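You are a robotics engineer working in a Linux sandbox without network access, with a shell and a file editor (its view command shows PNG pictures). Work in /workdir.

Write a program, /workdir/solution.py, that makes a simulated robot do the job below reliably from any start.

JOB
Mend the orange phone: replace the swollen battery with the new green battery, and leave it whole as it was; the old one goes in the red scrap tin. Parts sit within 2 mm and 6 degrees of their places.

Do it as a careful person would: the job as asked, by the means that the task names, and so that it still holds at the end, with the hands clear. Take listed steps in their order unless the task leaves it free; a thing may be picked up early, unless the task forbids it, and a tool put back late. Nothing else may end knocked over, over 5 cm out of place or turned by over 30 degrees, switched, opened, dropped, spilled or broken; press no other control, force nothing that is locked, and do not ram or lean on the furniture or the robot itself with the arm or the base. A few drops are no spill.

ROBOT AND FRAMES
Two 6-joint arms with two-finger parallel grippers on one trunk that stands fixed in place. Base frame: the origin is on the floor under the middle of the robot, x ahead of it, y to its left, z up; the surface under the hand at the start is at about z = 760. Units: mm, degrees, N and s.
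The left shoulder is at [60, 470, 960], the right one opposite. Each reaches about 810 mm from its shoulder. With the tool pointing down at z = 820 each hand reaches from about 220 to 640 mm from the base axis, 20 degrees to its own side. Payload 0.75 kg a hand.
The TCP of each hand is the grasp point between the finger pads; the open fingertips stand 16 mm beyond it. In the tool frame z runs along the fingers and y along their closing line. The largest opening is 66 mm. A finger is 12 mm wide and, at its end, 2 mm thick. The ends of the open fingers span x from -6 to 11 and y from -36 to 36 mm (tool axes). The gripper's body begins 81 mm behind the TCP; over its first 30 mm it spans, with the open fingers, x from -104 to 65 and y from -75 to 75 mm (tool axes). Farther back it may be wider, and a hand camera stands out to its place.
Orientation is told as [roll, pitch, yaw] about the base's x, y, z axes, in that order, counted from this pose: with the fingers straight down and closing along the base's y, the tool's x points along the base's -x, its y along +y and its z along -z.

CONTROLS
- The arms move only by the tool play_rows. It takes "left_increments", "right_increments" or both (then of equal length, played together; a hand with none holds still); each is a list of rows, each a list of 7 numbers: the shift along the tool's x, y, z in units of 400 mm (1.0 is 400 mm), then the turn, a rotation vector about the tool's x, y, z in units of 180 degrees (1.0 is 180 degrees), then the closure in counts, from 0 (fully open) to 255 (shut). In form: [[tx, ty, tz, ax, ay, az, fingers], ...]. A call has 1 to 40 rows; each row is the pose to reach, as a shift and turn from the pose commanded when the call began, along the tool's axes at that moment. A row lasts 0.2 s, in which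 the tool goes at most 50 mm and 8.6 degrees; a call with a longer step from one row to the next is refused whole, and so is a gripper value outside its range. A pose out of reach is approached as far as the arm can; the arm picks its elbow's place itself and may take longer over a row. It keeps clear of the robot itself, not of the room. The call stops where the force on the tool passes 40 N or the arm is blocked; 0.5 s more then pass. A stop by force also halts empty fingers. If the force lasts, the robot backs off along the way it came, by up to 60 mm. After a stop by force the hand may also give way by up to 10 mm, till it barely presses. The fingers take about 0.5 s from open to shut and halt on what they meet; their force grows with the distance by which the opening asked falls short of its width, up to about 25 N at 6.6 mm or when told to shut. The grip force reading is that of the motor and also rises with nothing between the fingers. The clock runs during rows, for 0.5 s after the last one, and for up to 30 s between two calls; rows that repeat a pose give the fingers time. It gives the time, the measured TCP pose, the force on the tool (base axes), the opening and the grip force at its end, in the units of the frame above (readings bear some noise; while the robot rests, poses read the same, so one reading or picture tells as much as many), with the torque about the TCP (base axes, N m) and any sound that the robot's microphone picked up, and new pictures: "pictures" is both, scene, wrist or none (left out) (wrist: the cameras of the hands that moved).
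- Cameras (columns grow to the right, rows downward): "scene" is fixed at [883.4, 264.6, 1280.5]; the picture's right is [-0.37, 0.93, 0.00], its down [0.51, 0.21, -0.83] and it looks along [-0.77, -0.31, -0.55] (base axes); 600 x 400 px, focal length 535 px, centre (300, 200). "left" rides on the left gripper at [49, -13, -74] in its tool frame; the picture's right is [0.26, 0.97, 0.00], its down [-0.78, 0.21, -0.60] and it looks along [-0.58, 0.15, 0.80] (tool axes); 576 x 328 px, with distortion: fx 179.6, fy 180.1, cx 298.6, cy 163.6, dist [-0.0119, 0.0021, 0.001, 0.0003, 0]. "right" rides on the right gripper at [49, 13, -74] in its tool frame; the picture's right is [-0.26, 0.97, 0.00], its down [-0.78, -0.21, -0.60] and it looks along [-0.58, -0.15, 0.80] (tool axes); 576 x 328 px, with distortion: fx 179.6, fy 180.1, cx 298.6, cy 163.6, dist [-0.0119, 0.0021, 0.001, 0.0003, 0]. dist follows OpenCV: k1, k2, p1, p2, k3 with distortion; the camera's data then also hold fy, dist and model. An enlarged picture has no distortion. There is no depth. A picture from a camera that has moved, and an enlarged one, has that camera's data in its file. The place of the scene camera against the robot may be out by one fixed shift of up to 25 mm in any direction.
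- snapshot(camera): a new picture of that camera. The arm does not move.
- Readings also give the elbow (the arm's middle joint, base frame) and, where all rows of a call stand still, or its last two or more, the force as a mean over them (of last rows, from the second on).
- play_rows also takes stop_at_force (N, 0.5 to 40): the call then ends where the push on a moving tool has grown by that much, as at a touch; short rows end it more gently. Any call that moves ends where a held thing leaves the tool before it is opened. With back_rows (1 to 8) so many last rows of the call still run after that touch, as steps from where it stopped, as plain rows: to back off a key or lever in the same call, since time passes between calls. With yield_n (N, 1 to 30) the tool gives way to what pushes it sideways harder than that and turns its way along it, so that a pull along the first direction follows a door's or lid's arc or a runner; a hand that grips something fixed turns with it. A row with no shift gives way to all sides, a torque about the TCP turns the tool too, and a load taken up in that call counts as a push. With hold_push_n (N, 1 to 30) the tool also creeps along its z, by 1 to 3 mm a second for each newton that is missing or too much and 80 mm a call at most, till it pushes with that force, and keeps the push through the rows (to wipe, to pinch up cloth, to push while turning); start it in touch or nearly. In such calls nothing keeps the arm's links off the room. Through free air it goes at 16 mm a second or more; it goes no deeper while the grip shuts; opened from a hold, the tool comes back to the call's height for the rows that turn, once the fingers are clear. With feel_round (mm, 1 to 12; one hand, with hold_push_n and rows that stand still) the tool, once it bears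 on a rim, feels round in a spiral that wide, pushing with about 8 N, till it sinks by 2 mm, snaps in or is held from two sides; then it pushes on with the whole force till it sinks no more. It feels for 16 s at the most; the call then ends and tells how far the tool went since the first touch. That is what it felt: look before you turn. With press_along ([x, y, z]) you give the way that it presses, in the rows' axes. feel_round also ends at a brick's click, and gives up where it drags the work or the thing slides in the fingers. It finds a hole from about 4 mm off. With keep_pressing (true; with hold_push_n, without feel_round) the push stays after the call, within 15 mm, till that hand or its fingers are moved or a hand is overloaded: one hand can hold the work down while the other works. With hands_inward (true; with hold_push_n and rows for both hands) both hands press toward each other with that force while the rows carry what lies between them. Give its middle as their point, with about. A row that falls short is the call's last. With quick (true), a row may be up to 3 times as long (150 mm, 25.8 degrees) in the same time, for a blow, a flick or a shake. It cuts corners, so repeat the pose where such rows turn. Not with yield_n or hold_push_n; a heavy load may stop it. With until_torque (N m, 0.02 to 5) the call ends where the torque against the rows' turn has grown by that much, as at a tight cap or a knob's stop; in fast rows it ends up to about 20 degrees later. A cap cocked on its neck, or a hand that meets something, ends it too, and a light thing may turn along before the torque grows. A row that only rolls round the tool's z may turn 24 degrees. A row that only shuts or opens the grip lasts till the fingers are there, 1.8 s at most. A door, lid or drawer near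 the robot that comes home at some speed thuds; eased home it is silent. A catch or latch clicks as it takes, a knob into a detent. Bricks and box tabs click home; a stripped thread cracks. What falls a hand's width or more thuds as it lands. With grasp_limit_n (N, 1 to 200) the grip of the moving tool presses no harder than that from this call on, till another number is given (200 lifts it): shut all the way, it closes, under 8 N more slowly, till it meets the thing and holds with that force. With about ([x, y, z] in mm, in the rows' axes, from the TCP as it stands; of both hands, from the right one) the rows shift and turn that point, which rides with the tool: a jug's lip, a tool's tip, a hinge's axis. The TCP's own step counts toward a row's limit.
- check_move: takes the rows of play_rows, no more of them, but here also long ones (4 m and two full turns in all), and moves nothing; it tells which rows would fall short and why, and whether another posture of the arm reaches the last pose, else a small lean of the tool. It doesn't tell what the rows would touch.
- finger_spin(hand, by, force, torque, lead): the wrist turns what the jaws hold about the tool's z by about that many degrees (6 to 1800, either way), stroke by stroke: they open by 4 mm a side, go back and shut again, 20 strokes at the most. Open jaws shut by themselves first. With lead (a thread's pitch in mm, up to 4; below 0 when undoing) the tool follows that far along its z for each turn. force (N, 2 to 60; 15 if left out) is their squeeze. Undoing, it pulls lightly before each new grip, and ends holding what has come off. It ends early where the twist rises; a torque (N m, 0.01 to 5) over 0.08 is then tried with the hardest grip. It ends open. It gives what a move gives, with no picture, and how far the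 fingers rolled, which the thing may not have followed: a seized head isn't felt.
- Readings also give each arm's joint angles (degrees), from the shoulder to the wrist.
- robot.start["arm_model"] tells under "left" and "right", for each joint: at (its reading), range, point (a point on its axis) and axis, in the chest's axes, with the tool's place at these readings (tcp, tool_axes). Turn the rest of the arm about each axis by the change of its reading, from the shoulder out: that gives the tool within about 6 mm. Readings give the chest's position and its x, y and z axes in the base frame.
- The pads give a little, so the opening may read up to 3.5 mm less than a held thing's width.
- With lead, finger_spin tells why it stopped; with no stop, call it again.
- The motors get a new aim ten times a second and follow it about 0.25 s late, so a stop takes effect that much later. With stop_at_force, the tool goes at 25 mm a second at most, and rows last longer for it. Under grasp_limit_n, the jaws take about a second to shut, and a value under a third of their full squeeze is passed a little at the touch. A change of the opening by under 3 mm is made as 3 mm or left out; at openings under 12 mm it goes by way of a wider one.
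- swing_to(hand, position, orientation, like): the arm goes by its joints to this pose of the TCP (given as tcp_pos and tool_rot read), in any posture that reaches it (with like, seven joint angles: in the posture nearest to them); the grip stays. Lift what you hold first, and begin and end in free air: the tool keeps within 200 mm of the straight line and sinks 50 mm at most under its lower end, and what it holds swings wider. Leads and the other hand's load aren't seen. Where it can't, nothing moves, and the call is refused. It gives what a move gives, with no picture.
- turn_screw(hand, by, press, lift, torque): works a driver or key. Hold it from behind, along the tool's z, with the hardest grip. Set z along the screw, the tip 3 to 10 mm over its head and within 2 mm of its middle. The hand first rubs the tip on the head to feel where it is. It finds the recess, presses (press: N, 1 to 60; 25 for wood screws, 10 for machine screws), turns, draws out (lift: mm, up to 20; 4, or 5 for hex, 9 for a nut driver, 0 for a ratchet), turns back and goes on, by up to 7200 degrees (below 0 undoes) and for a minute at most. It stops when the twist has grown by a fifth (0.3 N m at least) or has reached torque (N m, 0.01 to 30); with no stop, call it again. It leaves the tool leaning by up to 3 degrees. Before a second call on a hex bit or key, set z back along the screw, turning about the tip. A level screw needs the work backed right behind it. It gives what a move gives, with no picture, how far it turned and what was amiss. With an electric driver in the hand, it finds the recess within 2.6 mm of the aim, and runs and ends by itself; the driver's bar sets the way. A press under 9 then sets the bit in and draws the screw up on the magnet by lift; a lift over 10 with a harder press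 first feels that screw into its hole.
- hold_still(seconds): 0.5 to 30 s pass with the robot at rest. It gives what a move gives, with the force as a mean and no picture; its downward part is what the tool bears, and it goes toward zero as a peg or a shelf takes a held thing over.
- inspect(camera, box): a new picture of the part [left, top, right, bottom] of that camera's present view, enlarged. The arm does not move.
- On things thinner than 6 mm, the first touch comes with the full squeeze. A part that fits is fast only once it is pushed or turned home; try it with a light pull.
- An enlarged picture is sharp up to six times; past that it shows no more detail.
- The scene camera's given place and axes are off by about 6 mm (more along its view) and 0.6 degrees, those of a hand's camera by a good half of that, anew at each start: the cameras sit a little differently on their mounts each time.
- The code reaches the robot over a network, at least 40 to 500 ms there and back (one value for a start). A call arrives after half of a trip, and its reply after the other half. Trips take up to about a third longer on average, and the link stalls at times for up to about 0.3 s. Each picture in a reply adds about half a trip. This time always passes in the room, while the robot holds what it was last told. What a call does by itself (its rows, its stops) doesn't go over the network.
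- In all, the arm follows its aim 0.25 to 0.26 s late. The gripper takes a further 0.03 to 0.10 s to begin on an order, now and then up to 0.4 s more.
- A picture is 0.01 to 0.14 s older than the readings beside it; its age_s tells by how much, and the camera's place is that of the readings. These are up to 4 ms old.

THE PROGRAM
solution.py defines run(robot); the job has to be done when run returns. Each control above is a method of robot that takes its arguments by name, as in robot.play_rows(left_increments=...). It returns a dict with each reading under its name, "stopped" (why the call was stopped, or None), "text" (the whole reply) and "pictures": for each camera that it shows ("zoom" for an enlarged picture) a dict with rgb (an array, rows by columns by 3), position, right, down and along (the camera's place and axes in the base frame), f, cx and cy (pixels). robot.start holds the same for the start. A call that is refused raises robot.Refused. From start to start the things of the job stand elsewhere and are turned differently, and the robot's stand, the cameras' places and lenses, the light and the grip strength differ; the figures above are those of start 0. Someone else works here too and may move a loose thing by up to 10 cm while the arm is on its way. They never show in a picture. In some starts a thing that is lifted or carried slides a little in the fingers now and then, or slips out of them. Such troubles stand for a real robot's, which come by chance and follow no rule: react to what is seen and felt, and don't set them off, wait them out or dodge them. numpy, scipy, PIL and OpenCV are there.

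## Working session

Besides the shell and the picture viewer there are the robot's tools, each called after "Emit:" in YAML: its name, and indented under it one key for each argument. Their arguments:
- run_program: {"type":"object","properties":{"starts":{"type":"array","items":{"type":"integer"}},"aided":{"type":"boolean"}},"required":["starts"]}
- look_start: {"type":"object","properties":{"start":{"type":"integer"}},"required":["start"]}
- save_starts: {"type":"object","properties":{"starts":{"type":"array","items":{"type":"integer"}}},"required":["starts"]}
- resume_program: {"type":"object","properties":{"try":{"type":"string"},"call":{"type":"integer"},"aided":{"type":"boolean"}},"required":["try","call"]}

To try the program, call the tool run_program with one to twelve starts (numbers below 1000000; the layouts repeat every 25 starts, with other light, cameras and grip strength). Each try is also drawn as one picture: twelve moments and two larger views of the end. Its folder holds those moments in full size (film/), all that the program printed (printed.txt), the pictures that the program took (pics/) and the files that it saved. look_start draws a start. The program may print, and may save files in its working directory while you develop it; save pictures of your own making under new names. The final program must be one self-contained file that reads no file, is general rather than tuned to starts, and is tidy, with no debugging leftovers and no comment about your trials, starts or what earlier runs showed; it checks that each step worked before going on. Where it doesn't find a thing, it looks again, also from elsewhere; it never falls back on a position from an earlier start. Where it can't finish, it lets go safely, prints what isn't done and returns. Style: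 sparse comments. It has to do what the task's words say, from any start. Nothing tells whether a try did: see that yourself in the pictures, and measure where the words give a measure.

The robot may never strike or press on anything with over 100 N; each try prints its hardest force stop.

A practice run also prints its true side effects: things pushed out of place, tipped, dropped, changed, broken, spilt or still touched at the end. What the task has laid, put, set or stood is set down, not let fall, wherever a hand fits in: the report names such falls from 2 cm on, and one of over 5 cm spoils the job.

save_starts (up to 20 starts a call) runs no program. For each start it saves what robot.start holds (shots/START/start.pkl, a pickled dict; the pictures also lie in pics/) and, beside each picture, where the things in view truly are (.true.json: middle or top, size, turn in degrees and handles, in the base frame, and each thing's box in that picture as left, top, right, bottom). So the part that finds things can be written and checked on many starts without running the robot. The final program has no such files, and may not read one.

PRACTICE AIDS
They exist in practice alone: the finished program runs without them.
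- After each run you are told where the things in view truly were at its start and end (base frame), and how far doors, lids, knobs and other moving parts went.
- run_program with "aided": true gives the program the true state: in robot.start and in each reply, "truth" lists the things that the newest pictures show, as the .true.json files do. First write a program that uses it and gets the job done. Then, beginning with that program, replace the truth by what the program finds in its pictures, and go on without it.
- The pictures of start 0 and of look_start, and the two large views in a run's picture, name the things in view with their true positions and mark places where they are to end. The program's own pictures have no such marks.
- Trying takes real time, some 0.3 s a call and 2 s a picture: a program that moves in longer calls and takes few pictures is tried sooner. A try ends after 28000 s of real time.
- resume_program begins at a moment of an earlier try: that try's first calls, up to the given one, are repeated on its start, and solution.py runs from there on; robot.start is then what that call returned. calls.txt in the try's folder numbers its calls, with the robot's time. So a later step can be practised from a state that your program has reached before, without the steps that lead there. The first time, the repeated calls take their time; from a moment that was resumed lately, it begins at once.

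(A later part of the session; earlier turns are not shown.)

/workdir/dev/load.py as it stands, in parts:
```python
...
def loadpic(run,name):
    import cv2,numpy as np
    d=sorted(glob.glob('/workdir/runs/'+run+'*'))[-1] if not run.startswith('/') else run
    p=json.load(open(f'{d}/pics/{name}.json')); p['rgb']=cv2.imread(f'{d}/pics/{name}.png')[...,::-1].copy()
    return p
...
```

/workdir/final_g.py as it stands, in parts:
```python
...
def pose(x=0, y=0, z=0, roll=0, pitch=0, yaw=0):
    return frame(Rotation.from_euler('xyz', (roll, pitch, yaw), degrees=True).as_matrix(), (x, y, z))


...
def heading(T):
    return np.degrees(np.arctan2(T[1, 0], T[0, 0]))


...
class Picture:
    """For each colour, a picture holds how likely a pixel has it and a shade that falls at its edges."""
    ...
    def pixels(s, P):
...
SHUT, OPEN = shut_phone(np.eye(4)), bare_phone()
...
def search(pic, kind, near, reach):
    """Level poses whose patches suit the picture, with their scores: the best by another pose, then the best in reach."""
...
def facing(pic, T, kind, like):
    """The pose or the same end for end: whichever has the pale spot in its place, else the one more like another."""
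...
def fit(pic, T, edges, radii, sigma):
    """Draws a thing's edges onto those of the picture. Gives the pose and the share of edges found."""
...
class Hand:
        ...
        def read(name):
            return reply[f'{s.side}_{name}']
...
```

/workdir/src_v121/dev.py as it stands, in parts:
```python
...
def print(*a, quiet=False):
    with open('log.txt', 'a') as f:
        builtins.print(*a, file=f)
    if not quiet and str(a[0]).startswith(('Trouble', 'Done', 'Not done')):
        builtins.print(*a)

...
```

```bash
cd /workdir && cat src/plan.py
```

```text
HOLD = tips(30, 0, 3.5, 32)
BAY = pose(-10, 0, 6.5)
CARRY = BENCH + 36
PLAY = 11
SURE = 1.55


def grips(places, height, pitches, yaws=(0, 180), cost=0):
    """Poses of the fingertips on a thing, each with a cost that grows along the lists."""
    return [(cost + 0.5 * i + 0.1 * j + 0.3 * k, tips(u, 0, height + 5 * abs(math.sin(math.radians(p))), p, yaw))
            for i, u in enumerate(places) for j, p in enumerate(pitches) for k, yaw in enumerate(yaws)]


@functools.cache
def somersault(kind):
    """The fingertips' poses that grip a flat part by one end, that stand it on the other and that lay it over."""
    u, stand = kind.middle + min(kind.high[0] - kind.middle - 6.5, 26), kind.high[0] - 6.5
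    arm = u - kind.low[0] - 0.5
    up = [tips(stand, 0, 12 + arm * math.sin(math.radians(a)), 33 - a) for a in (0, 30, 60, 93)]
    over = [tips(stand + 2 + arm * math.cos(a), 0, arm * math.sin(a), math.degrees(a) / 4 - 83)
            for a in np.linspace(math.radians(93), math.pi - math.asin(12 / arm), 7)]
    return tips(u, 0, 4.5, 33), up, over


def crowding(gap, least, ample):
    return np.where(gap < least, np.inf, 3 * rise(gap, ample, least) ** 2)


def cheapest(options, what):
    best = min(options, key=lambda option: option[0], default=(np.inf,))
    if best[0] == np.inf:
        raise Trouble('found no ' + what)
    return best


class Site:
    """The things on the bench, and the choice of places, hands and grips for them."""

    def __init__(s, hands):
        s.hands, s.bench = hands, None
        pitches = (10, 0, 20, -10, 30, -20)
        handling = dict(grips=grips((0,), 1.6, pitches), seat=BAY, pull=tips(-2, 0, 1.8, 18, 180), prints=[(-22, 22, 12)],
                        spares=grips((-14, 12), 1.6, pitches, cost=1.2) + grips((0,), 1.6, pitches, (90, -90), 1.5))
        s.phone = Thing('phone', SHUT, grips=grips((0, 14), 2.5, (0, 10, -10, 20, 30, -20)), squeeze=GENTLE)
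        s.door = Thing('door', DOOR, DOOR_BACK, prints=[(-51, -39, 9), (9, 21, 9)], grips=grips((-8,), 0.7, (20, 10, 30, 0), (180,)),
                       spares=grips((-8, -32, 14), 0.7, pitches, (180, 0), 0.6), seat=pose(z=9), pull=tips(-8, 0, 1.2, 21, 180))
        s.old = Thing('swollen battery', OLD, OLD_BACK, **handling)
        s.new = Thing('new battery', NEW, NEW_BACK, BENCH + REST.top, **handling)
        s.tin, s.rest = Thing('tin', TIN), Thing('battery rest', REST)
        s.things = [s.phone, s.new, s.tin, s.door, s.old, s.rest]
        for part in (s.door, s.old):
            s.assign(part, s.phone, part.seat)

    def assign(s, thing, within, place):
        thing.within, thing.place, thing.misses, thing.upsets = within, place, 0, 0
        s.phone.kind = shut_phone(s.door.place) if s.door.within is s.phone else OPEN

    def lying(s, but=None):
        return [thing for thing in s.things if thing.within is None and thing is not but]

    def held(s, hand):
        return next((thing for thing in s.things if thing.within is hand), None)

    def clear(s, thing):
        return all(other.gap(thing.footprint(thing.T)).min() > 8 for other in s.lying(but=thing))

    def doubtful(s, thing, T):
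        """The label in the empty bay looks much like the swollen battery."""
        return thing is s.old and thing.within is None and s.phone.covers(T)

    def find(s, pic, thing, near, reach, tilt, least=0):
        found = [f for f in candidates(pic, thing.kind, near, reach, tilt) if f[0] > least]
        return max(found, key=lambda f: f[0] - 0.3 * s.doubtful(thing, f[1]))[1] if found else None

    def spot(s, pic, thing, near, reach):
        """A thing's level pose as seen from afar, where other green things may pass for the new battery; else None."""
        T = s.find(pic, thing, near, reach, 3, SURE if thing is s.new and not thing.upsets else 0)
        return None if T is None else at_height(pic, T, near[2, 3])

    def still_shut(s, pic):
        """Tells whether the whole phone lies where its door was laid, and if so takes note of that."""
        T = s.find(pic, Thing('phone', SHUT), at_height(pic, s.door.T, BENCH), 130, 3, SURE)
        if T is not None:
            s.phone.T = at_height(pic, T, BENCH)
            s.assign(s.door, s.phone, s.door.seat)
        return T is not None

    def scrapped(s):
        note('scrapped', s.tin.gap(s.old.box() * (1, 1, 0)).max(), (s.old.T - s.tin.T)[2, 3])  #DEV
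        overhang = s.tin.gap(s.old.box() * (1, 1, 0)).max()
        return overhang < 3 and (s.old.T - s.tin.T)[2, 3] < (9 if overhang < -2 else 6)

    def places(s, thing, headings, centre=(400, 20), span=(140, 300)):
        """Level poses on the bench that are free for a thing, each with a cost for being cramped."""
        middles = lattice(*(c + np.arange(-r, r + 1, 10) for c, r in zip(centre, span)), (BENCH,))
        found = []
        for yaw in headings:
            R = pose(yaw=yaw)[:3, :3]
            P = middles[:, None] + thing.kind.sole @ R.T
            cost = crowding(s.bench.margin(P).min(1), 12, 50)
            for other in s.lying(but=thing):
                cost += crowding(other.gap(P).min(1), 10, 45)
            found += [(c, frame(R, p)) for c, p in zip(cost, middles) if c < np.inf]
        return found

    def clearances(s, thing, T, grip):
        """The other things, each with its distance from the open fingers."""
        fingers = [finger_corners(thing.kind.span(grip) + PLAY, side, (0, 8, 16, 24, 32)) for side in (-1, 1)]
        P = apply(T @ grip, np.vstack(fingers))
        return [(other, other.gap(P).min()) for other in s.lying(but=thing) if not other.covers(T)]

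    def hindrance(s, thing, T, grip):
        return sum(3 * rise(gap, 12, 0) ** 2 for _, gap in s.clearances(thing, T, grip))

    def overtopped(s, thing, grip):
        """By how much the things near the open fingers stand higher than the one to be gripped."""
        tops = [other.box()[:, 2].max() for other, gap in s.clearances(thing, thing.T, grip) if gap < 12]
        return np.clip(max(tops, default=0) - thing.box()[:, 2].max(), 0, 20)

    def hemming(s, thing, grip, near):
        """The other things this near the open fingers, if the thing lies flat on the bench beside them."""
        if thing.within or any(other.covers(thing.T) for other in s.lying(but=thing)):
            return []
        return [other for other, gap in s.clearances(thing, thing.T, grip)
                if gap < near and lean_of(thing.T) < (20 if other is s.tin else 9)]

    def way_out(s, hand, thing, grip):
        """The shift along the closing line that gives a thing the most room."""
        def room(shift):
            T = thing.T @ frame(p=shift * grip[:3, 1])
            sole = thing.footprint(T)
            gap = min(s.bench.margin(sole).min() + 8, *(other.gap(sole).min() for other in s.lying(but=thing)))
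            return gap - abs(shift) / 5 - 2 * s.hindrance(thing, T, grip) - hand.strain(level(T) @ grip)

        return max((0, -12, 12, -20, 20), key=room)

    def route(s, thing, start, goals, seating=False):
        """The best way to bring a thing to one of the goals: its cost, the hand, the grip and the goal."""
        best = np.inf, None, None, None
        ways = [(cost + hand.strain(start @ grip, goal @ grip), hand, grip, goal)
                for hand in s.hands for cost, grip in thing.grips + thing.spares * (not seating) for goal in goals]
        for cost, hand, grip, goal in sorted(ways, key=lambda way: way[0]):
            if cost >= best[0]:
                break
            cost += s.hindrance(thing, start, grip) + s.hindrance(thing, goal, grip)
            best = min(best, (cost, hand, grip, goal), key=lambda way: way[0])
        return best

    def raking(s, thing, goal):
        """The cost of sliding a thing to a goal, the hand, and its leaning fingertips' poses on it at the start and the end."""
        def touch(hand, T, spot, pitch):
            x, y, _ = apply(T, spot) - hand.chain.point[1]
            return tips(*apply(T, spot), pitch, math.degrees(math.atan2(y, x)))

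        T, kind, ways = level(thing.T), thing.kind, []
        trail = np.linspace(thing.footprint(T), thing.footprint(goal), 8)
        spots = lattice(*np.linspace(kind.low[:2] + 10, kind.high[:2] - 10, 3).T, (kind.top + 3,))
        for hand, spot, pitch in itertools.product(s.hands, spots, (-20, -28, -35, -42)):
            first, last = touch(hand, T, spot, pitch), touch(hand, goal, spot, pitch / 2 - 10)
            cost = hand.strain(first, raised(first, -12), last) + np.linalg.norm(spot - spots.mean(0)) / 30 - pitch / 15
            swept = np.linspace(apply(first, BULGES), apply(last, BULGES), 6)
            for other in s.lying(but=thing) if cost < np.inf else ():
                cost += crowding(other.gap(swept).min(), 12, 30) + crowding(other.gap(trail).min(), 2, 4)
            ways.append((cost, hand, inv(T) @ first, inv(goal) @ last))
        return min(ways, key=lambda way: way[0])

    def nearer(s, thing):
        """For a thing at the limit of every grip's reach, a pose well within it to which it can be slid; else None."""
        def reach(A, spare):
            A = frame(p=(spare, 0, 0)) @ A
            return s.route(thing, A, [A])[0]

        T = level(thing.T)
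        if thing.within or reach(T, 15) < np.inf:
            return None
        places = [(cost + reach(P, 25), P) for cost, P in s.places(thing, [heading(T)], T[:2, 3] - (80, 0), (60, 100))]
        options = [(cost + s.raking(thing, P)[0] + np.linalg.norm((P - T)[:2, 3]) / 60, P) for cost, P in places if cost < np.inf]
        return min([(np.inf, None)] + options, key=lambda option: option[0])[1]

    def stopover(s, thing, goals, seating):
        """A place to change hands or grips on the way to the goals."""
        places = sorted(s.places(thing, range(0, 360, 30), span=(140, 120)), key=lambda place: place[0] + place[1][0, 3] / 100)
        ways = ((cost + s.route(thing, thing.T, [T])[0] + s.route(thing, T, goals, seating)[0], T) for cost, T in places[:700:7])
        return cheapest(ways, f'way to carry the {thing.name}')[1]

    def roles(s, T):
        """The cost of opening the phone at this pose, the hand that holds it down and the hand that pulls."""
        return min(((holder.strain(T @ HOLD) + max(worker.strain(T @ part.seat @ part.pull) for part in (s.door, s.old)), holder, worker)
                    for holder, worker in (s.hands, s.hands[::-1])), key=lambda roles: roles[0])

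    def in_tin(s):
        return [level(s.tin.T) @ pose(z=4, yaw=yaw) for yaw in range(0, 360, 30)]

    def workplace(s):
        """A pose of the phone that both hands reach well, near to the tin and the new battery."""
        def onward(T):
            worker, pull = s.roles(T)[2], s.old.pull
            to_tin = min(worker.strain(T @ BAY @ pull, goal @ pull) for goal in s.in_tin())
            return min(to_tin, 3) + min(s.route(s.new, s.new.T, [T @ BAY], True)[0], 4) + min(s.route(s.phone, s.phone.T, [T])[0], 5)

        headings = [side + turn for side in (-90, 90) for turn in range(-40, 41, 10)]
        places = [(cost + s.roles(T)[0] + s.hindrance(s.phone, T, HOLD), T) for cost, T in s.places(s.phone, headings, (360, 0), (100, 100))
                  if s.roles(T)[0] < np.inf]
        places = sorted(places, key=lambda place: place[0])[:600:3]
        return cheapest(((cost + onward(T), T) for cost, T in places), 'place on the bench that both hands reach')[1]

    def aside(s, thing, onward=lambda T: 0):
        """A free place near the hand for what it holds."""
        hand, T = thing.within, thing.T
        grip = inv(thing.place)
        places = [(cost + onward(P), P) for cost, P in s.places(thing, heading(T) + np.arange(-90, 91, 30))]
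        return cheapest(((cost + 2 * hand.effort(P @ grip) + np.linalg.norm((P - T)[:2, 3]) / 150 + (1 - P[:3, 0] @ T[:3, 0]) / 2, P)
                         for cost, P in places), f'free place for the {thing.name}')[1]

    def turning(s, kind, T):
        """The cost of turning a part over at this pose, the hand for it and the pose with the end to be gripped ahead."""
        def cost(hand, A):
            path = [A @ G for G in (grip, up[1], over[0], over[-1])]
            return 2 * hand.strain(*path) + rise(s.bench.margin(apply(A, [(140, 0, 0), (kind.low[0] - 84, 0, 0)])), 30, 0).sum()

        grip, up, over = somersault(kind)
        return min(((cost(hand, A), hand, A) for hand in s.hands for A in (T, kind.end_for_end(T))), key=lambda way: way[0])

    def lookout(s, part):
        """Where to hold a part near its seat so that the hand sees most of the phone; after a miss, a new place."""
        hand, grip, seat = part.within, inv(part.place), s.phone.T @ part.seat
        marks = np.vstack(list(OPEN.patches.values()))[::5]
        P = apply(raised(s.phone.T, OPEN.face), marks * (1, 1, 0))
        options = []
        for u, v in lattice(range(-45, 46, 15), range(-75, 76, 25)):
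            T = pose(*seat[:2, 3], CARRY, yaw=heading(seat)) @ pose(u, v)
            unseen = np.average(~hand.would_see(T @ grip, P, apply(T, part.kind.corners)), weights=np.abs(marks[:, 2]))
            overhang = rise(s.bench.margin(apply(T, part.kind.sole)).min(), 25, 0)
            way = np.linalg.norm((T - part.T)[:2, 3])
            options.append((5 * (unseen + overhang) + hand.effort(T @ grip) + way / 300 + s.phone.misses * (way < 40), T))
        return cheapest(options, 'view of the phone')[1]

    def near(s, thing, home):
        """The free place nearest to where a thing lay."""
        places = s.places(thing, [heading(home)], home[:2, 3], (100, 100))
        return cheapest(((cost + np.linalg.norm((T - home)[:2, 3]) / 4, T) for cost, T in places), f'free place for the {thing.name}')[1]

    def backdrops(s, hand):
        """A few poses, well apart, in which a hand's camera has bare bench behind the open fingers; the best first."""
        edges, options, chosen = finger_edges(WIDE)(None)[0][::5], [], []
        for x, y, yaw in lattice(range(280, 481, 20), range(-240, 241, 20), range(-60, 61, 30)):
            T = tips(x, y, BENCH + 80, yaw=yaw)
            P = cast((T @ hand.mount)[:3, 3], apply(T, edges), BENCH)
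            room = np.min([s.bench.margin(P)] + [other.gap(P) for other in s.lying()], axis=0)
            way = np.linalg.norm((T - hand.T)[:2, 3])
            options.append((10 * (rise(room, 50, 0) ** 2).mean() + hand.effort(T) + s.bench.past_ends(T, 110) / 20 + way / 500, T))
        for cost, T in sorted(options, key=lambda option: option[0]):
            if cost < np.inf and len(chosen) < 5 and all(moved(T, other, 50, 180) for other in chosen):
                chosen.append(T)
        return chosen

    def parking(s, hand, eye):
        """A pose to the hand's own side in which the arm hides the work least from the scene camera."""
        targets = np.vstack([lattice((300, 400, 500), (-100, 0, 100), (BENCH,))] + [thing.T[:3, 3] for thing in s.lying()])
        rays = (targets - eye) / np.linalg.norm(targets - eye, axis=1)[:, None]
        side = 1 if hand.side == 'left' else -1
        options = []
        for x, y, z in lattice((230, 300, 370, 440), (220, 280, 340), (960, 1060)):
            T = tips(x, side * y, z)
            if hand.strain(T) < np.inf:
                joints = np.vstack([hand.chain.forward(hand.chain.guess(T))[2], T[:3, 3]])
                links = np.linspace(joints[1:-1], joints[2:], 6).reshape(-1, 1, 3)
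                hidden = rise(np.linalg.norm(np.cross(links - eye, rays), axis=-1).min(0), 130, 40).sum()
                options.append((hidden + s.bench.past_ends(T, 70) / 10 + np.linalg.norm((x - 300, y - 280, z - 960)) / 200, T))
        return cheapest(options, 'place to park')[1]
```

```bash
cd /workdir && cat src/arm.py; cat mk.sh final.sh; ls dev; cat runs/121_start309/pics/014_left.json; sed -n 1,80p src/dev.py
```

```text
SAG = np.array([0, 0.5, 0.1, 0, 0, 0])
BAND = np.array([0.15, 1.0, 0.4, 0.15, 0.15, 0.12])
NEGLIGIBLE = np.array([0.04, 0.04, 0.08, 0.15, 0.12, 0.25])
STIFFNESS = np.array([1.3, 4.5, 3.7, 0.9, 2.6, 0.15])
SPARE = np.array([10, 4, 5, 10, 5, 12])
EASY = np.array([50, 30, 80, 0, 70, 0])
STRAIGHT_ELBOW = 18
WIDE = 66
TOUCH = 6
GENTLE, FIRM = 10, 200
BULGES = np.array([(-108, -15, -97), (-108, 15, -97), (50, 0, -75), (0, -55, -50), (0, 55, -50)])
STAND_FRONT, STAND_TOP = 215, 820


class Chain:
    """Kinematics of one arm's six joints, out to the fingertips."""

    def __init__(s, start, side):
        m = start['arm_model'][side]
        s.used = use = np.linalg.norm(m['axis'], axis=1) > 0.5
        s.at, s.range = np.array(m['at'])[use], np.array(m['range'])[use]
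        s.point = np.array(m['point'])[use] + start['chest position']
        s.axis = np.array(m['axis'])[use]
        s.axis /= np.linalg.norm(s.axis, axis=1)[:, None]
        s.tip = frame(upright(m['tool_axes']), np.add(m['tcp'], start['chest position'])) @ TIP
        middle = s.point[4] + s.axis[4] * ((s.point[5] - s.point[4]) @ s.axis[4])
        s.wrist = apply(inv(s.tip), middle)
        s.links = np.linalg.norm([s.point[2] - s.point[1], middle - s.point[2]], axis=1)
        s.zeros = s.posture(s.fk(EASY))
        s.signs = np.sign((s.posture(s.fk(EASY + 2)) - s.zeros + 180) % 360 - 180)

    def forward(s, q):
        T, axes, points = np.eye(4), [], []
        turns = Rotation.from_rotvec(s.axis * (q - s.at)[:, None], degrees=True).as_matrix()
        for a, p, R in zip(s.axis, s.point, turns):
            axes.append(T[:3, :3] @ a)
            points.append(apply(T, p))
            T = T @ frame(R, p - R @ p)
        T, axes = T @ s.tip, np.array(axes)
        return T, np.vstack([np.cross(axes, T[:3, 3] - points).T * np.pi / 180, axes.T]), points

    def fk(s, q):
        return s.forward(q)[0]

    def posture(s, T):
        """The joint angles in closed form, but for their zeros and signs; None out of reach."""
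        x, y, h = T[:3, :3] @ s.wrist + T[:3, 3] - s.point[1]
        upper, fore = s.links
        chord = math.hypot(x, y, h)
        if not 150 < chord < upper + fore - 1:
            return None
        azimuth, slope = math.atan2(y, x), math.acos(h / chord)
        shoulder = slope - math.acos((upper ** 2 + chord ** 2 - fore ** 2) / (2 * upper * chord))
        elbow = slope + math.acos((fore ** 2 + chord ** 2 - upper ** 2) / (2 * fore * chord))
        c, n, C, N = math.cos(azimuth), math.sin(azimuth), math.cos(elbow), math.sin(elbow)
        R = np.array([[c * C, n * C, -N], [-n, c, 0], [c * N, n * N, C]]) @ T[:3, :3]
        return np.degrees([azimuth, shoulder, elbow - shoulder, math.atan2(R[1, 2], R[0, 2]),
                           math.acos(min(R[2, 2], 1)), math.atan2(R[2, 1], -R[2, 0])])

    def guess(s, T):
        angles = s.posture(T)
        return None if angles is None else (EASY + s.signs * (angles - s.zeros) + 180) % 360 - 180

    def strain(s, poses, twists):
        """Near zero for easy poses, above one near a limit of the arm, low over the stand or with much turning."""
        cost = 0
        for T in poses:
            q, P = s.guess(T), apply(T, BULGES)
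            headroom = P[P[:, 0] < STAND_FRONT, 2].min(initial=np.inf) - STAND_TOP
            if not s.within(q, SPARE) or abs(q[3]) > 85 or q[4] < 14 or headroom < 15:
                return np.inf
            cost += max(1 - (s.range[1, 1] - q[1] - SPARE[1]) / 18, 0) ** 2 + 0.5 * (q[5] / 150) ** 8 + (q[3] / 70) ** 4
            cost += 3 * (headroom < 48)
            twists.append(q[5] - q[0])
        return cost + (np.ptp(twists) / 170) ** 4

    def ik(s, T, q=None):
        q = s.guess(T) if q is None else q
        if q is None:
            return None
        for _ in range(40):
            A, J, _ = s.forward(q)
            e = error(T, A)
            if np.abs(e).max() < 0.003:
                return q
            step = np.linalg.solve(J.T @ J + 1e-4 * np.eye(6), J.T @ e)
            q = q + step * min(1, 20 / np.abs(step).max())
        return None

    def nearest(s, T):
        """The joint angles for a pose, or for one close by if it lies just out of reach; else None."""
        chord = apply(T, s.wrist) - s.point[1]
        length = np.linalg.norm(chord)
        q = s.ik(frame(p=-chord / length * np.clip(length + 5 - s.links.sum(), 0, 20)) @ T)
        return np.clip(q, s.range[:, 0] + 2, s.range[:, 1] - 2) if s.within(q, -1) else None

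    def within(s, q, margin):
        return q is not None and np.all((q > s.range[:, 0] + margin) & (q < s.range[:, 1] - margin))


class Rig:
    """Both hands; `catches` counts the latches heard to take, less those heard to let go."""

    def __init__(s, robot):
        s.robot, s.catches = robot, 0
        s.hands = [Hand(s, side) for side in ('left', 'right')]

    def call(s, control, **arguments):
        reply = getattr(s.robot, control)(**arguments)
        heard = ' '.join(line for line in reply['text'].split('\n') if line.startswith('heard'))
        s.catches += heard.count('snap') - heard.count('pop')
        if heard and control != 'play_rows': note('HEARD in', control, heard)  #DEV
        return reply

    def play(s, paths, hold=0, **options):
        """Plays a list of commanded poses for each hand given."""
        count = max(map(len, paths.values())) + hold
        for first in range(0, count, 40):
            part = {h: (p + p[-1:] * count)[first:min(first + 40, count)] for h, p in paths.items()}
            reply = s.call('play_rows', **options, **{h.side + '_increments': h.rows(p) for h, p in part.items()})
            lost = bool(reply['stopped']) or 'out of reach' in reply['text']
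            for h in s.hands:
                reset = bool(reply['stopped']) or (lost and h in part)
                h.update(reply, None if reset else part[h][-1] if h in part else h.command)
            log(s, part, reply)  #DEV
            if lost:
                raise Trouble(reply['stopped'] or 'a pose was out of reach')

    def load(s, forces):
        """Adds a force to what each given hand exerts, by bending its joints' aims."""
        bends = {h: force @ h.chain.forward(h.q)[1][:3] * 0.18 / np.pi / STIFFNESS for h, force in forces.items()}
        s.play({h: h.ramp(h.aim + bend, 4) for h, bend in bends.items()}, hold=3)

    def relax(s, *hands):
        if hands:
            s.play({h: h.ramp(h.q - SAG, 6) for h in hands}, hold=1)


class Hand:
    """T is the fingertips' pose: the motors' reading, put right in lean and height by what the camera saw."""

    def __init__(s, rig, side):
        s.rig, s.side = rig, side
        start = rig.robot.start
        s.chain = Chain(start, side)
        s.asked, s.span, s.skew, s.lift = WIDE, 0, np.eye(3), 0
        s.update(start, None)
        s.view = Picture(start['pictures'][side])
        s.mount = s.told_mount = inv(s.T) @ s.view.place

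    @property
    def T(s):
        return frame(s.skew @ s.reading[:3, :3], s.reading[:3, 3] + (0, 0, s.lift))

    def raw(s, T):
        return frame(s.skew.T @ T[:3, :3], T[:3, 3] - (0, 0, s.lift))

    def true_up(s, T):
        """Takes the measure from a thing seen flat on the bench, and gives its pose anew."""
        seen = inv(s.T) @ T
        s.skew = level(T)[:3, :3] @ T[:3, :3].T @ s.skew
        s.lift += BENCH - (s.T @ seen)[2, 3]
        return s.T @ seen

    def strain(s, *poses):
        return s.chain.strain([s.raw(T) for T in poses], [])

    def effort(s, T):
        """The strain of a pose that is reached from the present one."""
        return s.chain.strain([s.raw(T)], [s.q[5] - s.q[0]])

    def update(s, reply, command):
        def read(name):
            return reply[f'{s.side}_{name}']
        s.reading = pose(*read('tcp_pos'), *read('tool_rot')) @ DOWN @ TIP
        s.force = np.array(reply.get(s.side + '_mean force', read('ft_force')), float)
        s.opening = read('opening')
        angles = np.array(read('joint angles'))[s.chain.used]
        q = s.chain.ik(s.reading, angles)
        q = angles if q is None else q
        aim = None if command is None else s.chain.ik(command, q)
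        if aim is None:
            aim, s.slack = q, np.clip(SAG, -BAND, BAND)
        else:
            s.slack = np.clip(s.slack + aim - s.aim - (q - s.q), -BAND, BAND)
        s.q, s.aim, s.command = q, aim, s.reading if command is None else command

    def rows(s, path):
        start = TIP @ inv(s.command)
        fingers = int(round(255 * (1 - s.asked / WIDE)))
        steps = [undelta(start @ T @ inv(TIP)) for T in path]
        return [[*map(float, x[:3] / 400), *map(float, x[3:] / 180), fingers] for x in steps]

    def ramp(s, aim, speed=8):
        """Commands that lead gently from the present joint aims to these."""
        x = undelta(inv(s.command) @ s.chain.fk(aim))
        n = int(max(np.linalg.norm(x[:3]) / speed, np.linalg.norm(x[3:]) / 4)) + 1
        return [s.chain.fk(s.aim + (aim - s.aim) * k / n) for k in range(1, n + 1)]

    def travel(s, *goals, speed=25, load=np.zeros((1, 3))):
        """Goes along straight lines, higher where a load would swing down, and leads each joint by its friction's lag."""
        q, T, slack, path = s.q, s.reading, s.slack, []
        surplus = s.aim - (q + slack - SAG)
        for end in (s.chain.nearest(s.raw(goal)) for goal in goals):
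            if end is None:
                raise Trouble(f'the {s.side} hand cannot reach there')
            goal = s.chain.fk(end)
            n = int(max(np.linalg.norm(goal[:3, 3] - T[:3, 3]) / speed, np.abs(end - q).max() / 5, 2)) + 1
            last = q
            for t in np.arange(1, n + 1) / n:
                guess = q + (end - q) * t
                via = frame(s.chain.fk(guess)[:3, :3], T[:3, 3] + (goal - T)[:3, 3] * t)
                dip = np.dot([apply(A, load)[:, 2].min() for A in (T, goal, via)], (1 - t, t, -1))
                here = s.chain.ik(raised(via, max(dip, 0)), guess)
                here = here if s.chain.within(here, 1.5) else guess
                slack = np.clip(slack + 3 * (here - last), -BAND, BAND)
                surplus, last = surplus * 0.5, here
                path.append(s.chain.fk(here + slack - SAG + surplus))
            q, T = end, goal
        s.rig.play({s: smoothed(s.command, path)}, hold=1)

    def flex(s):
        """Bends a straight elbow by itself, since any other move leaves open which way it gives."""
        if s.q[2] < STRAIGHT_ELBOW:
            path = s.ramp(s.aim + (0, 0, STRAIGHT_ELBOW + 12 - s.q[2], 0, 0, 0), 20)
            if path[-1][2, 3] > BENCH + 60:
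                s.rig.play({s: path}, hold=1)

    def nudge(s, goal, gain=0.75):
        """One correction toward a goal. Tells whether the tips bear on something that keeps them from sinking."""
        height, end = s.T[2, 3], s.chain.ik(s.raw(goal), s.q)
        if not s.chain.within(end, 1):
            raise Trouble(f'the {s.side} hand cannot reach there')
        e = end - s.q
        step = np.where(np.abs(e) > NEGLIGIBLE, e * gain + (np.sign(e) * BAND - s.slack) * 0.7, 0)
        s.rig.play({s: s.ramp(s.aim + step, 15)})
        return s.force[2] > (TOUCH if s.T[2, 3] > max(height - 0.4, goal[2, 3]) else 2 * TOUCH)

    def settle(s, goal, tolerance):
        """Corrects until the tips are within these bounds along, across and above the goal."""
        axes = level(goal @ DOWN)[:3, :3]
        for _ in range(12):
            e = error(s.T, goal)
            if np.all(np.abs(e[:3] @ axes) < tolerance) and np.abs(e[3:]).max() < 1.2 or s.nudge(goal):
                break
        note(s.side, 'settled', _, error(s.T, goal)[:3] @ axes, e[3:], 'F', s.force)  #DEV

    def lower(s, goal, step=1.5):
        """Sinks toward the goal in short steps until it bears on something."""
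        for _ in range(30):
            above = s.T[2, 3] - goal[2, 3]
            if above < 0.3 or s.nudge(raised(goal, max(above - step / 0.75, 0))):
                break
        note(s.side, 'lowered', _, error(s.T, goal), 'F', s.force)  #DEV

    def slide(s, goal):
        """Draws the tips toward a goal at the height of what they bear on, in short strokes that keep up a light pressure."""
        start, x = s.T, undelta(inv(s.T) @ goal)
        n = int(np.linalg.norm(x[:3]) / 6) + 1
        for k in range(1, n + 3):
            T = start @ delta(x * min(k / n, 1))
            s.nudge(raised(T, (s.T - T)[2, 3] + np.clip(0.7 * (s.force[2] - TOUCH), -5, 5)))
            if s.T[2, 3] < start[2, 3] - 3:
                break

    def jaws(s, opening, squeeze=FIRM):
        s.asked = opening
        s.rig.play({s: [s.command]}, hold=5 if opening == 0 else 3, grasp_limit_n=squeeze)

    def holds(s):
        return abs(s.opening + 0.5 - s.span) < 3

    def picture(s, around=None, margin=10):
        """The camera's whole view, or the part round these points enlarged."""
        s.view.place = s.T @ s.mount
        if around is None:
            data = s.rig.call('snapshot', camera=s.side)['pictures'][s.side]
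        else:
            full = np.array(s.view.rgb.shape[1::-1])
            uv = np.clip(s.view.pixels(around), 0, full)
            lo, hi = uv.min(0) - margin, uv.max(0) + margin
            size = full * np.clip(((hi - lo) / full).max(), 1 / 6, 1)
            lo = np.clip((lo + hi - size) / 2, 0, full - size)
            data = s.rig.call('inspect', camera=s.side, box=[int(x) for x in (*lo, *(lo + size))])['pictures']['zoom']
        return s.masked(Picture(data), s.T)

    def masked(s, pic, T):
        pic.place, pic.hidden[:] = T @ s.mount, 0
        for side in (-1, 1):
            pic.hide(apply(T, finger_corners(s.opening, side)))
        return pic

    def would_see(s, T, P, body):
        """Which points would show with the tips at this pose and a body in the way."""
        s.masked(s.view, T).hide(body)
        return s.view.shows(s.view.pixels(P))

    def calibrate(s, earlier):
        """Finds where the camera really sits from its view of the open fingers, and gives the share of their edges found.

        The fingers are dark and stay put in the picture, so each pixel is taken from the lightest view so far.
        """
        s.mount = s.told_mount
        pic = s.picture(apply(s.T, finger_edges(WIDE)(None)[0]), 22)
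        earlier.append(pic.rgb)
        merged = Picture({**pic.data, 'rgb': np.max(earlier, axis=0)})
        merged.place = pic.place
        shape, span = finger_edges(s.opening), np.arange(-18, 19, 2)
        T = best_shift(merged, s.T, shape, lattice(span, span, span), 5)
        T, share = fit(merged, T, shape, (8, 4, 3, 2), (50, 50, 50, 2, 2, 2))
        note(s.side, 'calibration', undelta(inv(s.T) @ T), share)  #DEV
        draw(merged, f'fit{s.rig.robot.n:03d}_fingers', 1)  #DEV
        s.mount = inv(T) @ pic.place
        return share


def smoothed(start, path):
    """The path with poses put in where a step would be too long for one row."""
    out = []
    for T in path:
        x = undelta(inv(start) @ T)
        n = int(max(np.linalg.norm(x[:3]) / 40, np.linalg.norm(x[3:]) / 8)) + 1
        out += [start @ delta(x * k / n) for k in range(1, n + 1)]
        start = T
    return out

cat src/geo.py src/see.py src/arm.py src/bench.py src/plan.py src/dev.py src/job.py $(for a in "$@"; do echo src/$a.py; done) > solution.py
python3 -m py_compile solution.py
cat src/geo.py src/see.py src/arm.py src/bench.py src/plan.py src/job.py | grep -v '#DEV$' | python3 -c "
import sys,re
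t=sys.stdin.read()
t=re.sub(r'\n{4,}','\n\n\n',t)
t=re.sub(r'([^\n])\n\n(class |def |[A-Z_]+ = )',r'\1\n\n\n\2',t) if 0 else t
open('solution.py','w').write(t)"
python3 -m py_compile solution.py && python3 dev/names.py solution.py; wc solution.py
arm.py
base.py
brief.sh
e1.py
e2.py
e3.py
e4.py
ends.sh
hand.py
harness.py
kin.py
lib.py
load.py
looks.py
mj.py
mont.py
names.py
probe.py
shut.pkl
slides.py
sub.py
t1.py
t2.py
t3.py
t4.py
vis.py
{"position": [352.4, 155.1, 908.8], "right": [-0.6376, 0.7703, 0.0091], "down": [0.6202, 0.5063, 0.5993], "along": [0.457, 0.3876, -0.8006], "f": 179.6, "cx": 298.6, "cy": 163.6, "fy": 180.1, "dist": [-0.0119, 0.0021, 0.001, 0.0003, 0], "model": "radial", "age_s": 0.046}
import pickle, glob, os
np.set_printoptions(suppress=True, precision=1, linewidth=200)
MOVES = []
VERBOSE = [False]

import builtins
def print(*a, quiet=False):
    with open('log.txt', 'a') as f:
        builtins.print(*a, file=f)
    if not quiet and str(a[0]).startswith(('Trouble', 'Done', 'Not done')):
        builtins.print(*a)

def note(*a):
    print('  ', *[round(float(x), 2) if isinstance(x, float) else ' '.join(str(x).split()) for x in a])

def rel(T):
    return np.r_[T[:3, 3], Rotation.from_matrix(T[:3, :3]).as_euler('xyz', degrees=True)]

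def reltip(T):
    return rel(T @ DOWN)

def log(rig, part, reply):
    extra = [l for l in reply['text'].split('\n') if not l.startswith(('left_', 'right_', 'time_s', 'chest', 'stops so')) and 'joints allow' not in l]
    for h in part:
        MOVES.append((h.side, h.q.copy(), h.aim.copy(), h.force.copy(), len(part[h])))
        if VERBOSE[0] or extra:
            print(f"#{rig.robot.n} t{reply['time_s']} {h.side} at", h.T[:3, 3], 'lag', error(h.T, h.command)[:3], 'F', h.force, 'q', h.q, 'aim', h.aim - h.q, 'open', h.opening, extra or '')

SHORT = {'orange phone': 'phone', 'orange battery door': 'door', 'swollen battery': 'old', 'new green battery': 'new', 'red scrap tin': 'tin', 'battery rest': 'rest'}

class Counted:
    def __init__(s, robot, n=0):
        s._r, s.n, s.start, s.Refused = robot, n, robot.start, robot.Refused
        s.truth = {}
        s.keep(robot.start)
    def keep(s, r):
        s.t = r.get('time_s', getattr(s, 't', 0))
        for t in r.get('truth', []):
            if t['name'] in SHORT and 'centre' in t:
                s.truth[SHORT[t['name']]] = t
        s.seen = [SHORT[t['name']] for t in r.get('truth', []) if t['name'] in SHORT and 'centre' in t]
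    def __getattr__(s, k):
        f = getattr(s._r, k)
        def g(*a, **kw):
            s.n += 1
            r = f(*a, **kw)
            s.keep(r)
            return r
        return g
    def show(s, *names):
        print('   truth:', ' | '.join(f"{n} {[int(x) for x in t['centre']]} y{t['yaw'] + 90:.0f} t{t['tilt']}" for n, t in s.truth.items() if n in (names or ('phone', 'door', 'old', 'new'))))
    def true(s, name):
        t = s.truth[name]
        T = pose(*t['centre'][:2], t['foot_top_z'][0], yaw=t['yaw'] + 90)
        return T @ pose(15) if name == 'door' else T

class Saver(pickle.Pickler):
    def persistent_id(s, o):
        if isinstance(o, Kind):
            return next((k for k in 'OPEN DOOR NEW OLD TIN REST NEW_BACK OLD_BACK DOOR_BACK'.split() if globals()[k] is o), 'SHUT')
        return 'robot' if isinstance(o, Counted) else None
    def reducer_override(s, o):
        if isinstance(o, Picture):
            return Picture, (o.data,), dict(place=o.place)
        if isinstance(o, type) and o.__name__ in globals() and globals()[o.__name__] is o and o.__module__ == Rig.__module__:
            return eval, (f'__import__("builtins").SOL["{o.__name__}"]',)
        return NotImplemented

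def save(name, robot, state):
    with open(name + '.pkl', 'wb') as f:
        pickle.dump((robot.n, robot.truth), f)
        Saver(f).dump(state)
    print('CHECKPOINT', name, robot.n)

def load(robot, run, name):
    builtins.SOL = globals()
    with open(sorted(glob.glob(f'/workdir/runs/{run}*'))[-1] + f'/{name}.pkl', 'rb') as f:
        n, truth = pickle.load(f)
        robot = Counted(robot, n)
```

```bash
cd /workdir && cat src/geo.py | head -150; cat src/bench.py; cat dev/load.py; ls shots | wc -l; ls runs | wc -l; nproc
```

```text
"""Replaces the swollen battery of the orange phone.

Lengths are in mm and angles in degrees. A thing's frame lies at the middle of its underside,
x toward the lens or the contacts; the door's frame is the phone's, raised to the deck.
"""
import contextlib
import functools
import itertools
import math

import cv2
import numpy as np
from scipy.spatial.transform import Rotation


class Trouble(Exception):
    pass


def frame(R=np.eye(3), p=(0, 0, 0)):
    T = np.eye(4)
    T[:3, :3], T[:3, 3] = R, p
    return T


def pose(x=0, y=0, z=0, roll=0, pitch=0, yaw=0):
    return frame(Rotation.from_euler('xyz', (roll, pitch, yaw), degrees=True).as_matrix(), (x, y, z))


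def inv(T):
    return frame(T[:3, :3].T, -T[:3, :3].T @ T[:3, 3])


def apply(T, P):
    return np.asarray(P, float) @ T[:3, :3].T + T[:3, 3]


def delta(x):
    return frame(Rotation.from_rotvec(x[3:], degrees=True).as_matrix(), x[:3])


def undelta(T):
    return np.r_[T[:3, 3], Rotation.from_matrix(T[:3, :3]).as_rotvec(degrees=True)]


def error(A, B):
    """Shift and turn from B to A, in the axes that both are given in."""
    return np.r_[A[:3, 3] - B[:3, 3], Rotation.from_matrix(A[:3, :3] @ B[:3, :3].T).as_rotvec(degrees=True)]


def upright(axes):
    U, _, V = np.linalg.svd(np.array(axes, float).T)
    return U @ V


def heading(T):
    return np.degrees(np.arctan2(T[1, 0], T[0, 0]))


def lean_of(T):
    return np.degrees(np.arccos(np.clip(T[2, 2], -1, 1)))


def level(T):
    return pose(*T[:3, 3], yaw=heading(T))


def raised(T, dz):
    return frame(p=(0, 0, dz)) @ T


def moved(A, B, by=22, turn=15):
    return np.linalg.norm((A - B)[:2, 3]) > by or abs((heading(A) - heading(B) + 180) % 360 - 180) > turn


def lattice(*axes):
    return np.stack(np.meshgrid(*axes, indexing='ij'), -1).reshape(-1, len(axes)).astype(float)


BENCH = 760
UP = np.array([0, 0, 1.0])
DOWN = frame(np.diag([-1.0, 1.0, -1.0]))
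TIP = frame(p=(4.5, 0, 16))


def tips(x=0, y=0, z=0, pitch=0, yaw=0):
    """A pose of the fingertips; a positive pitch leans the hand away from its camera."""
    return pose(x, y, z, 0, pitch, yaw) @ DOWN



class Thing:
    """A thing where it was last seen; `place` is its pose in the hand or the phone that has it, if any.

    `misses` counts the looks that failed, `upsets` the drops and failed grips after which it may lie askew.
    Its `grips` also serve to seat it, its `spares` only to move it. Its `kind` is its `back` while it lies upside down,
    which shows in that its `prints`, the patches that bear print on its front, are blank.
    """

    def __init__(s, name, kind, back=None, z=BENCH, prints=(), grips=(), spares=(), seat=None, pull=None, squeeze=FIRM):
        s.name, s.kind, s.front, s.back, s.seat, s.pull = name, kind, kind, back, seat, pull
        s.prints, s.grips, s.spares, s.squeeze = prints, list(grips), list(spares), squeeze
        s.within, s.place, s.misses, s.upsets = None, pose(420, 60, z), 1, 0

    @property
    def T(s):
        return s.place if s.within is None else s.within.T @ s.place

    @T.setter
    def T(s, T):
        s.place = T if s.within is None else inv(s.within.T) @ T

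    def pass_to(s, within):
        T, s.within = s.T, within
        s.T = T

    def upper_side(s, pic, T):
        ink, shown = np.transpose([printed(pic, T, *where) for where in s.prints])
        return s.front if ink.max() > 0.03 else s.back if shown.min() > 0.5 else s.kind

    def clamped(s):
        """The pose with its sides flat between the jaws that hold it."""
        G = inv(s.place) @ DOWN
        turn = pose(yaw=90 * round(heading(G) / 90))
        G = inv(turn) @ G
        return s.within.T @ inv(turn @ tips(G[0, 3], 0, G[2, 3], -math.degrees(math.asin(G[2, 0]))))

    def box(s):
        return apply(s.T, s.kind.corners)

    def footprint(s, T):
        return apply(pose(*T[:2, 3], BENCH, yaw=heading(T)), s.kind.sole)

    def gap(s, P):
        """The distance of points from the thing's box, below zero inside it."""
        local = apply(inv(level(s.T)), P)
        out = np.maximum(s.kind.low - local, local - s.kind.high)
        out[..., 2] = local[..., 2] - s.kind.top
        return np.linalg.norm(np.maximum(out, 0), axis=-1) + np.minimum(out.max(-1), 0)

    def tried(s, grip):
        """Makes a grip dearer, and after an upset all grips at the same place."""
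        def spot(G):
            return G[0, 3], s.kind.span(G)

        for known in (s.grips, s.spares):
            known[:] = [(cost + 0.4 * (G is grip) + 0.7 * (s.upsets and spot(G) == spot(grip)), G) for cost, G in known]

    def covers(s, T):
        return s.gap(np.r_[T[:2, 3], BENCH]) < 0


def cast(eye, P, z):
    """Where points appear at this height, seen from the eye."""
    return eye + (P - eye) * (z - eye[2]) / (P[..., 2:] - eye[2])


def at_height(pic, T, z):
    return pose(*cast(pic.place[:3, 3], T[:3, 3], z), yaw=heading(T))


class Bench:
    """A map of how far each place on the bench is from its edge and from clutter."""
    XS, YS = np.arange(150, 700, CELL), np.arange(-450, 520, CELL)

    def __init__(s, pic, things):
        P = lattice(s.XS, s.YS, (BENCH,)).reshape(len(s.XS), -1, 3)
        rgb = cv2.medianBlur(sample(pic.rgb, pic.pixels(P), outside=0), 5)
        total = rgb.sum(-1) + 30
        covered = np.zeros(total.shape, np.uint8)
        for thing in things:
            cells = s.cells(cast(pic.place[:3, 3], thing.box(), BENCH))
            cv2.fillConvexPoly(covered, cv2.convexHull(cells.astype(np.int32)), 1)
        beside = (cv2.dilate(covered, square(31)) > 0) & (total > 60)
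        covered = cv2.dilate(covered, square(17)) > 0
        beside &= ~covered
        hue, light = (rgb[..., 0] - rgb[..., 1]) / total, total / np.median(total[beside])
        even = cv2.morphologyEx(light, cv2.MORPH_GRADIENT, square(5)) < 0.2
        bare = even & (light > 0.68) & (np.abs(hue - np.median(hue[beside])) < 0.05)
        labels = cv2.connectedComponents(cv2.morphologyEx((bare | covered).astype(np.uint8), cv2.MORPH_OPEN, square(9)))[1]
        bare = labels == np.bincount(labels[covered]).argmax()
        holes = cv2.connectedComponents((~bare).astype(np.uint8))[1]
        bare |= ~np.isin(holes, holes[cv2.erode((~bare).astype(np.uint8), square(8)) > 0])
        hull = np.zeros(total.shape, np.uint8)
        cv2.fillConvexPoly(hull, cv2.convexHull(np.argwhere(bare & ~covered)[:, ::-1].astype(np.int32)), 1)
        s.room = cv2.distanceTransform(np.pad(hull * bare, 1), cv2.DIST_L2, 5)[1:-1, 1:-1] * CELL
        s.ends = s.YS[np.flatnonzero(hull.any(0))[[0, -1]]]
        s.shift = np.zeros(3)

    def cells(s, P):
        return (P[..., 1::-1] - (s.YS[0], s.XS[0])) / CELL

    def margin(s, P):
        return sample(s.room, s.cells(P - s.shift), outside=0)

    def past_ends(s, T, radius):
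        return max(T[1, 3] + radius - s.ends[1], s.ends[0] + radius - T[1, 3], 0)
import sys,glob,json,os,pickle
sys.path.insert(0,'/workdir/dev')
def loadpic(run,name):
    import cv2,numpy as np
    d=sorted(glob.glob('/workdir/runs/'+run+'*'))[-1] if not run.startswith('/') else run
    p=json.load(open(f'{d}/pics/{name}.json')); p['rgb']=cv2.imread(f'{d}/pics/{name}.png')[...,::-1].copy()
    return p
def grid(im,u,v,s=8,step=10):
    import cv2,numpy as np
    im=np.ascontiguousarray(im[...,::-1])
    for a in range(int(np.ceil(u[0]/step))*step,int(u[1]),step):
        x=int((a-u[0])*s); cv2.line(im,(x,0),(x,8),(255,255,0),1); cv2.putText(im,str(a),(x-8,20),0,0.4,(255,255,0),1)
        for b in range(int(np.ceil(v[0]/step))*step,int(v[1]),step):
            cv2.circle(im,(x,int((v[1]-b)*s)),1,(255,255,0),-1)
    for b in range(int(np.ceil(v[0]/step))*step,int(v[1]),step):
        cv2.putText(im,str(b),(0,int((v[1]-b)*s)+4),0,0.4,(255,255,0),1)
    return im
111
371
2
```

```bash
cd /workdir && cat > /tmp/d309.py <<'E'
import sys
sys.path.insert(0,'dev')
from load import *
exec(''.join(open(f'src/{n}.py').read() for n in 'geo see arm bench plan'.split()))
np.set_printoptions(suppress=True,precision=2)
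tiles=[]
for name in ['000_scene','012_scene','017_scene']:
    pic=Picture(loadpic('121_start309',name))
    near=pose(420,60,760)
    for sc,T in search(pic,SHUT,near,330):
        T1=facing(pic, fit(pic, T, SHUT.edges, (6, 4, 3), (20,20,10,3,3,10))[0], SHUT, near)
        T2,sh=fit(pic,T1,SHUT.edges,(4,3),(20,20,10,3,3,10))
        print(name,round(sc,2),T[:3,3],heading(T),'->',T2[:3,3],round(heading(T2)),round(sh,2))
    uv=pic.pixels(np.array([381,163,774.])).astype(int)
    print(uv,pic.rgb[uv[1]-2:uv[1]+3,uv[0]-2:uv[0]+3].mean((0,1)))
    tiles.append(np.hstack([pic.rgb[...,::-1],np.dstack([pic.likely[0]*255]*3)]).astype(np.uint8))
cv2.imwrite('pics/chk309.png',np.vstack(tiles[:2]))
E
python3 /tmp/d309.py
```

```text
000_scene 0.0 [420.  60. 760.] 0.0 -> [423.48  59.29 760.53] 0 0.05
000_scene 0.72 [382. 186. 760.] 25.0 -> [388.95 183.24 755.71] 25 0.93
000_scene 0.42 [382. 176. 760.] -5.0 -> [386.44 177.86 760.49] -5 0.23
000_scene 0.39 [380. 188. 760.] 55.0 -> [382.59 188.4  761.03] -124 0.23
000_scene 0.27 [376. 162. 760.] -25.0 -> [381.62 161.19 760.91] -25 0.08
[215 249] [244.6 175.2 133.8]
012_scene 0.0 [420.  60. 760.] 9.999999999999998 -> [424.6   62.08 760.31] 10 0.04
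012_scene 0.53 [384. 186. 760.] 25.0 -> [388.76 183.37 756.1 ] 25 0.91
012_scene 0.28 [382. 186. 760.] 55.0 -> [383.86 186.73 761.79] -122 0.23
012_scene 0.27 [382. 178. 760.] -5.0 -> [386.47 178.46 760.6 ] -6 0.25
012_scene 0.17 [422. 176. 760.] -65.0 -> [428.31 168.25 761.61] -66 0.24
[215 249] [251.08 189.12 149.76]
017_scene 0.0 [420.  60. 760.] 0.0 -> [423.38  59.56 760.49] 0 0.05
017_scene 0.52 [384. 186. 760.] 25.0 -> [388.68 183.49 756.28] 25 0.88
017_scene 0.28 [382. 186. 760.] 55.0 -> [384.04 187.23 760.2 ] -122 0.22
017_scene 0.27 [382. 178. 760.] -5.0 -> [385.93 178.7  760.83] -5 0.25
017_scene 0.17 [424. 172. 760.] -65.0 -> [428.67 168.09 761.08] -66 0.24
[215 249] [251.16 189.36 149.8 ]
```

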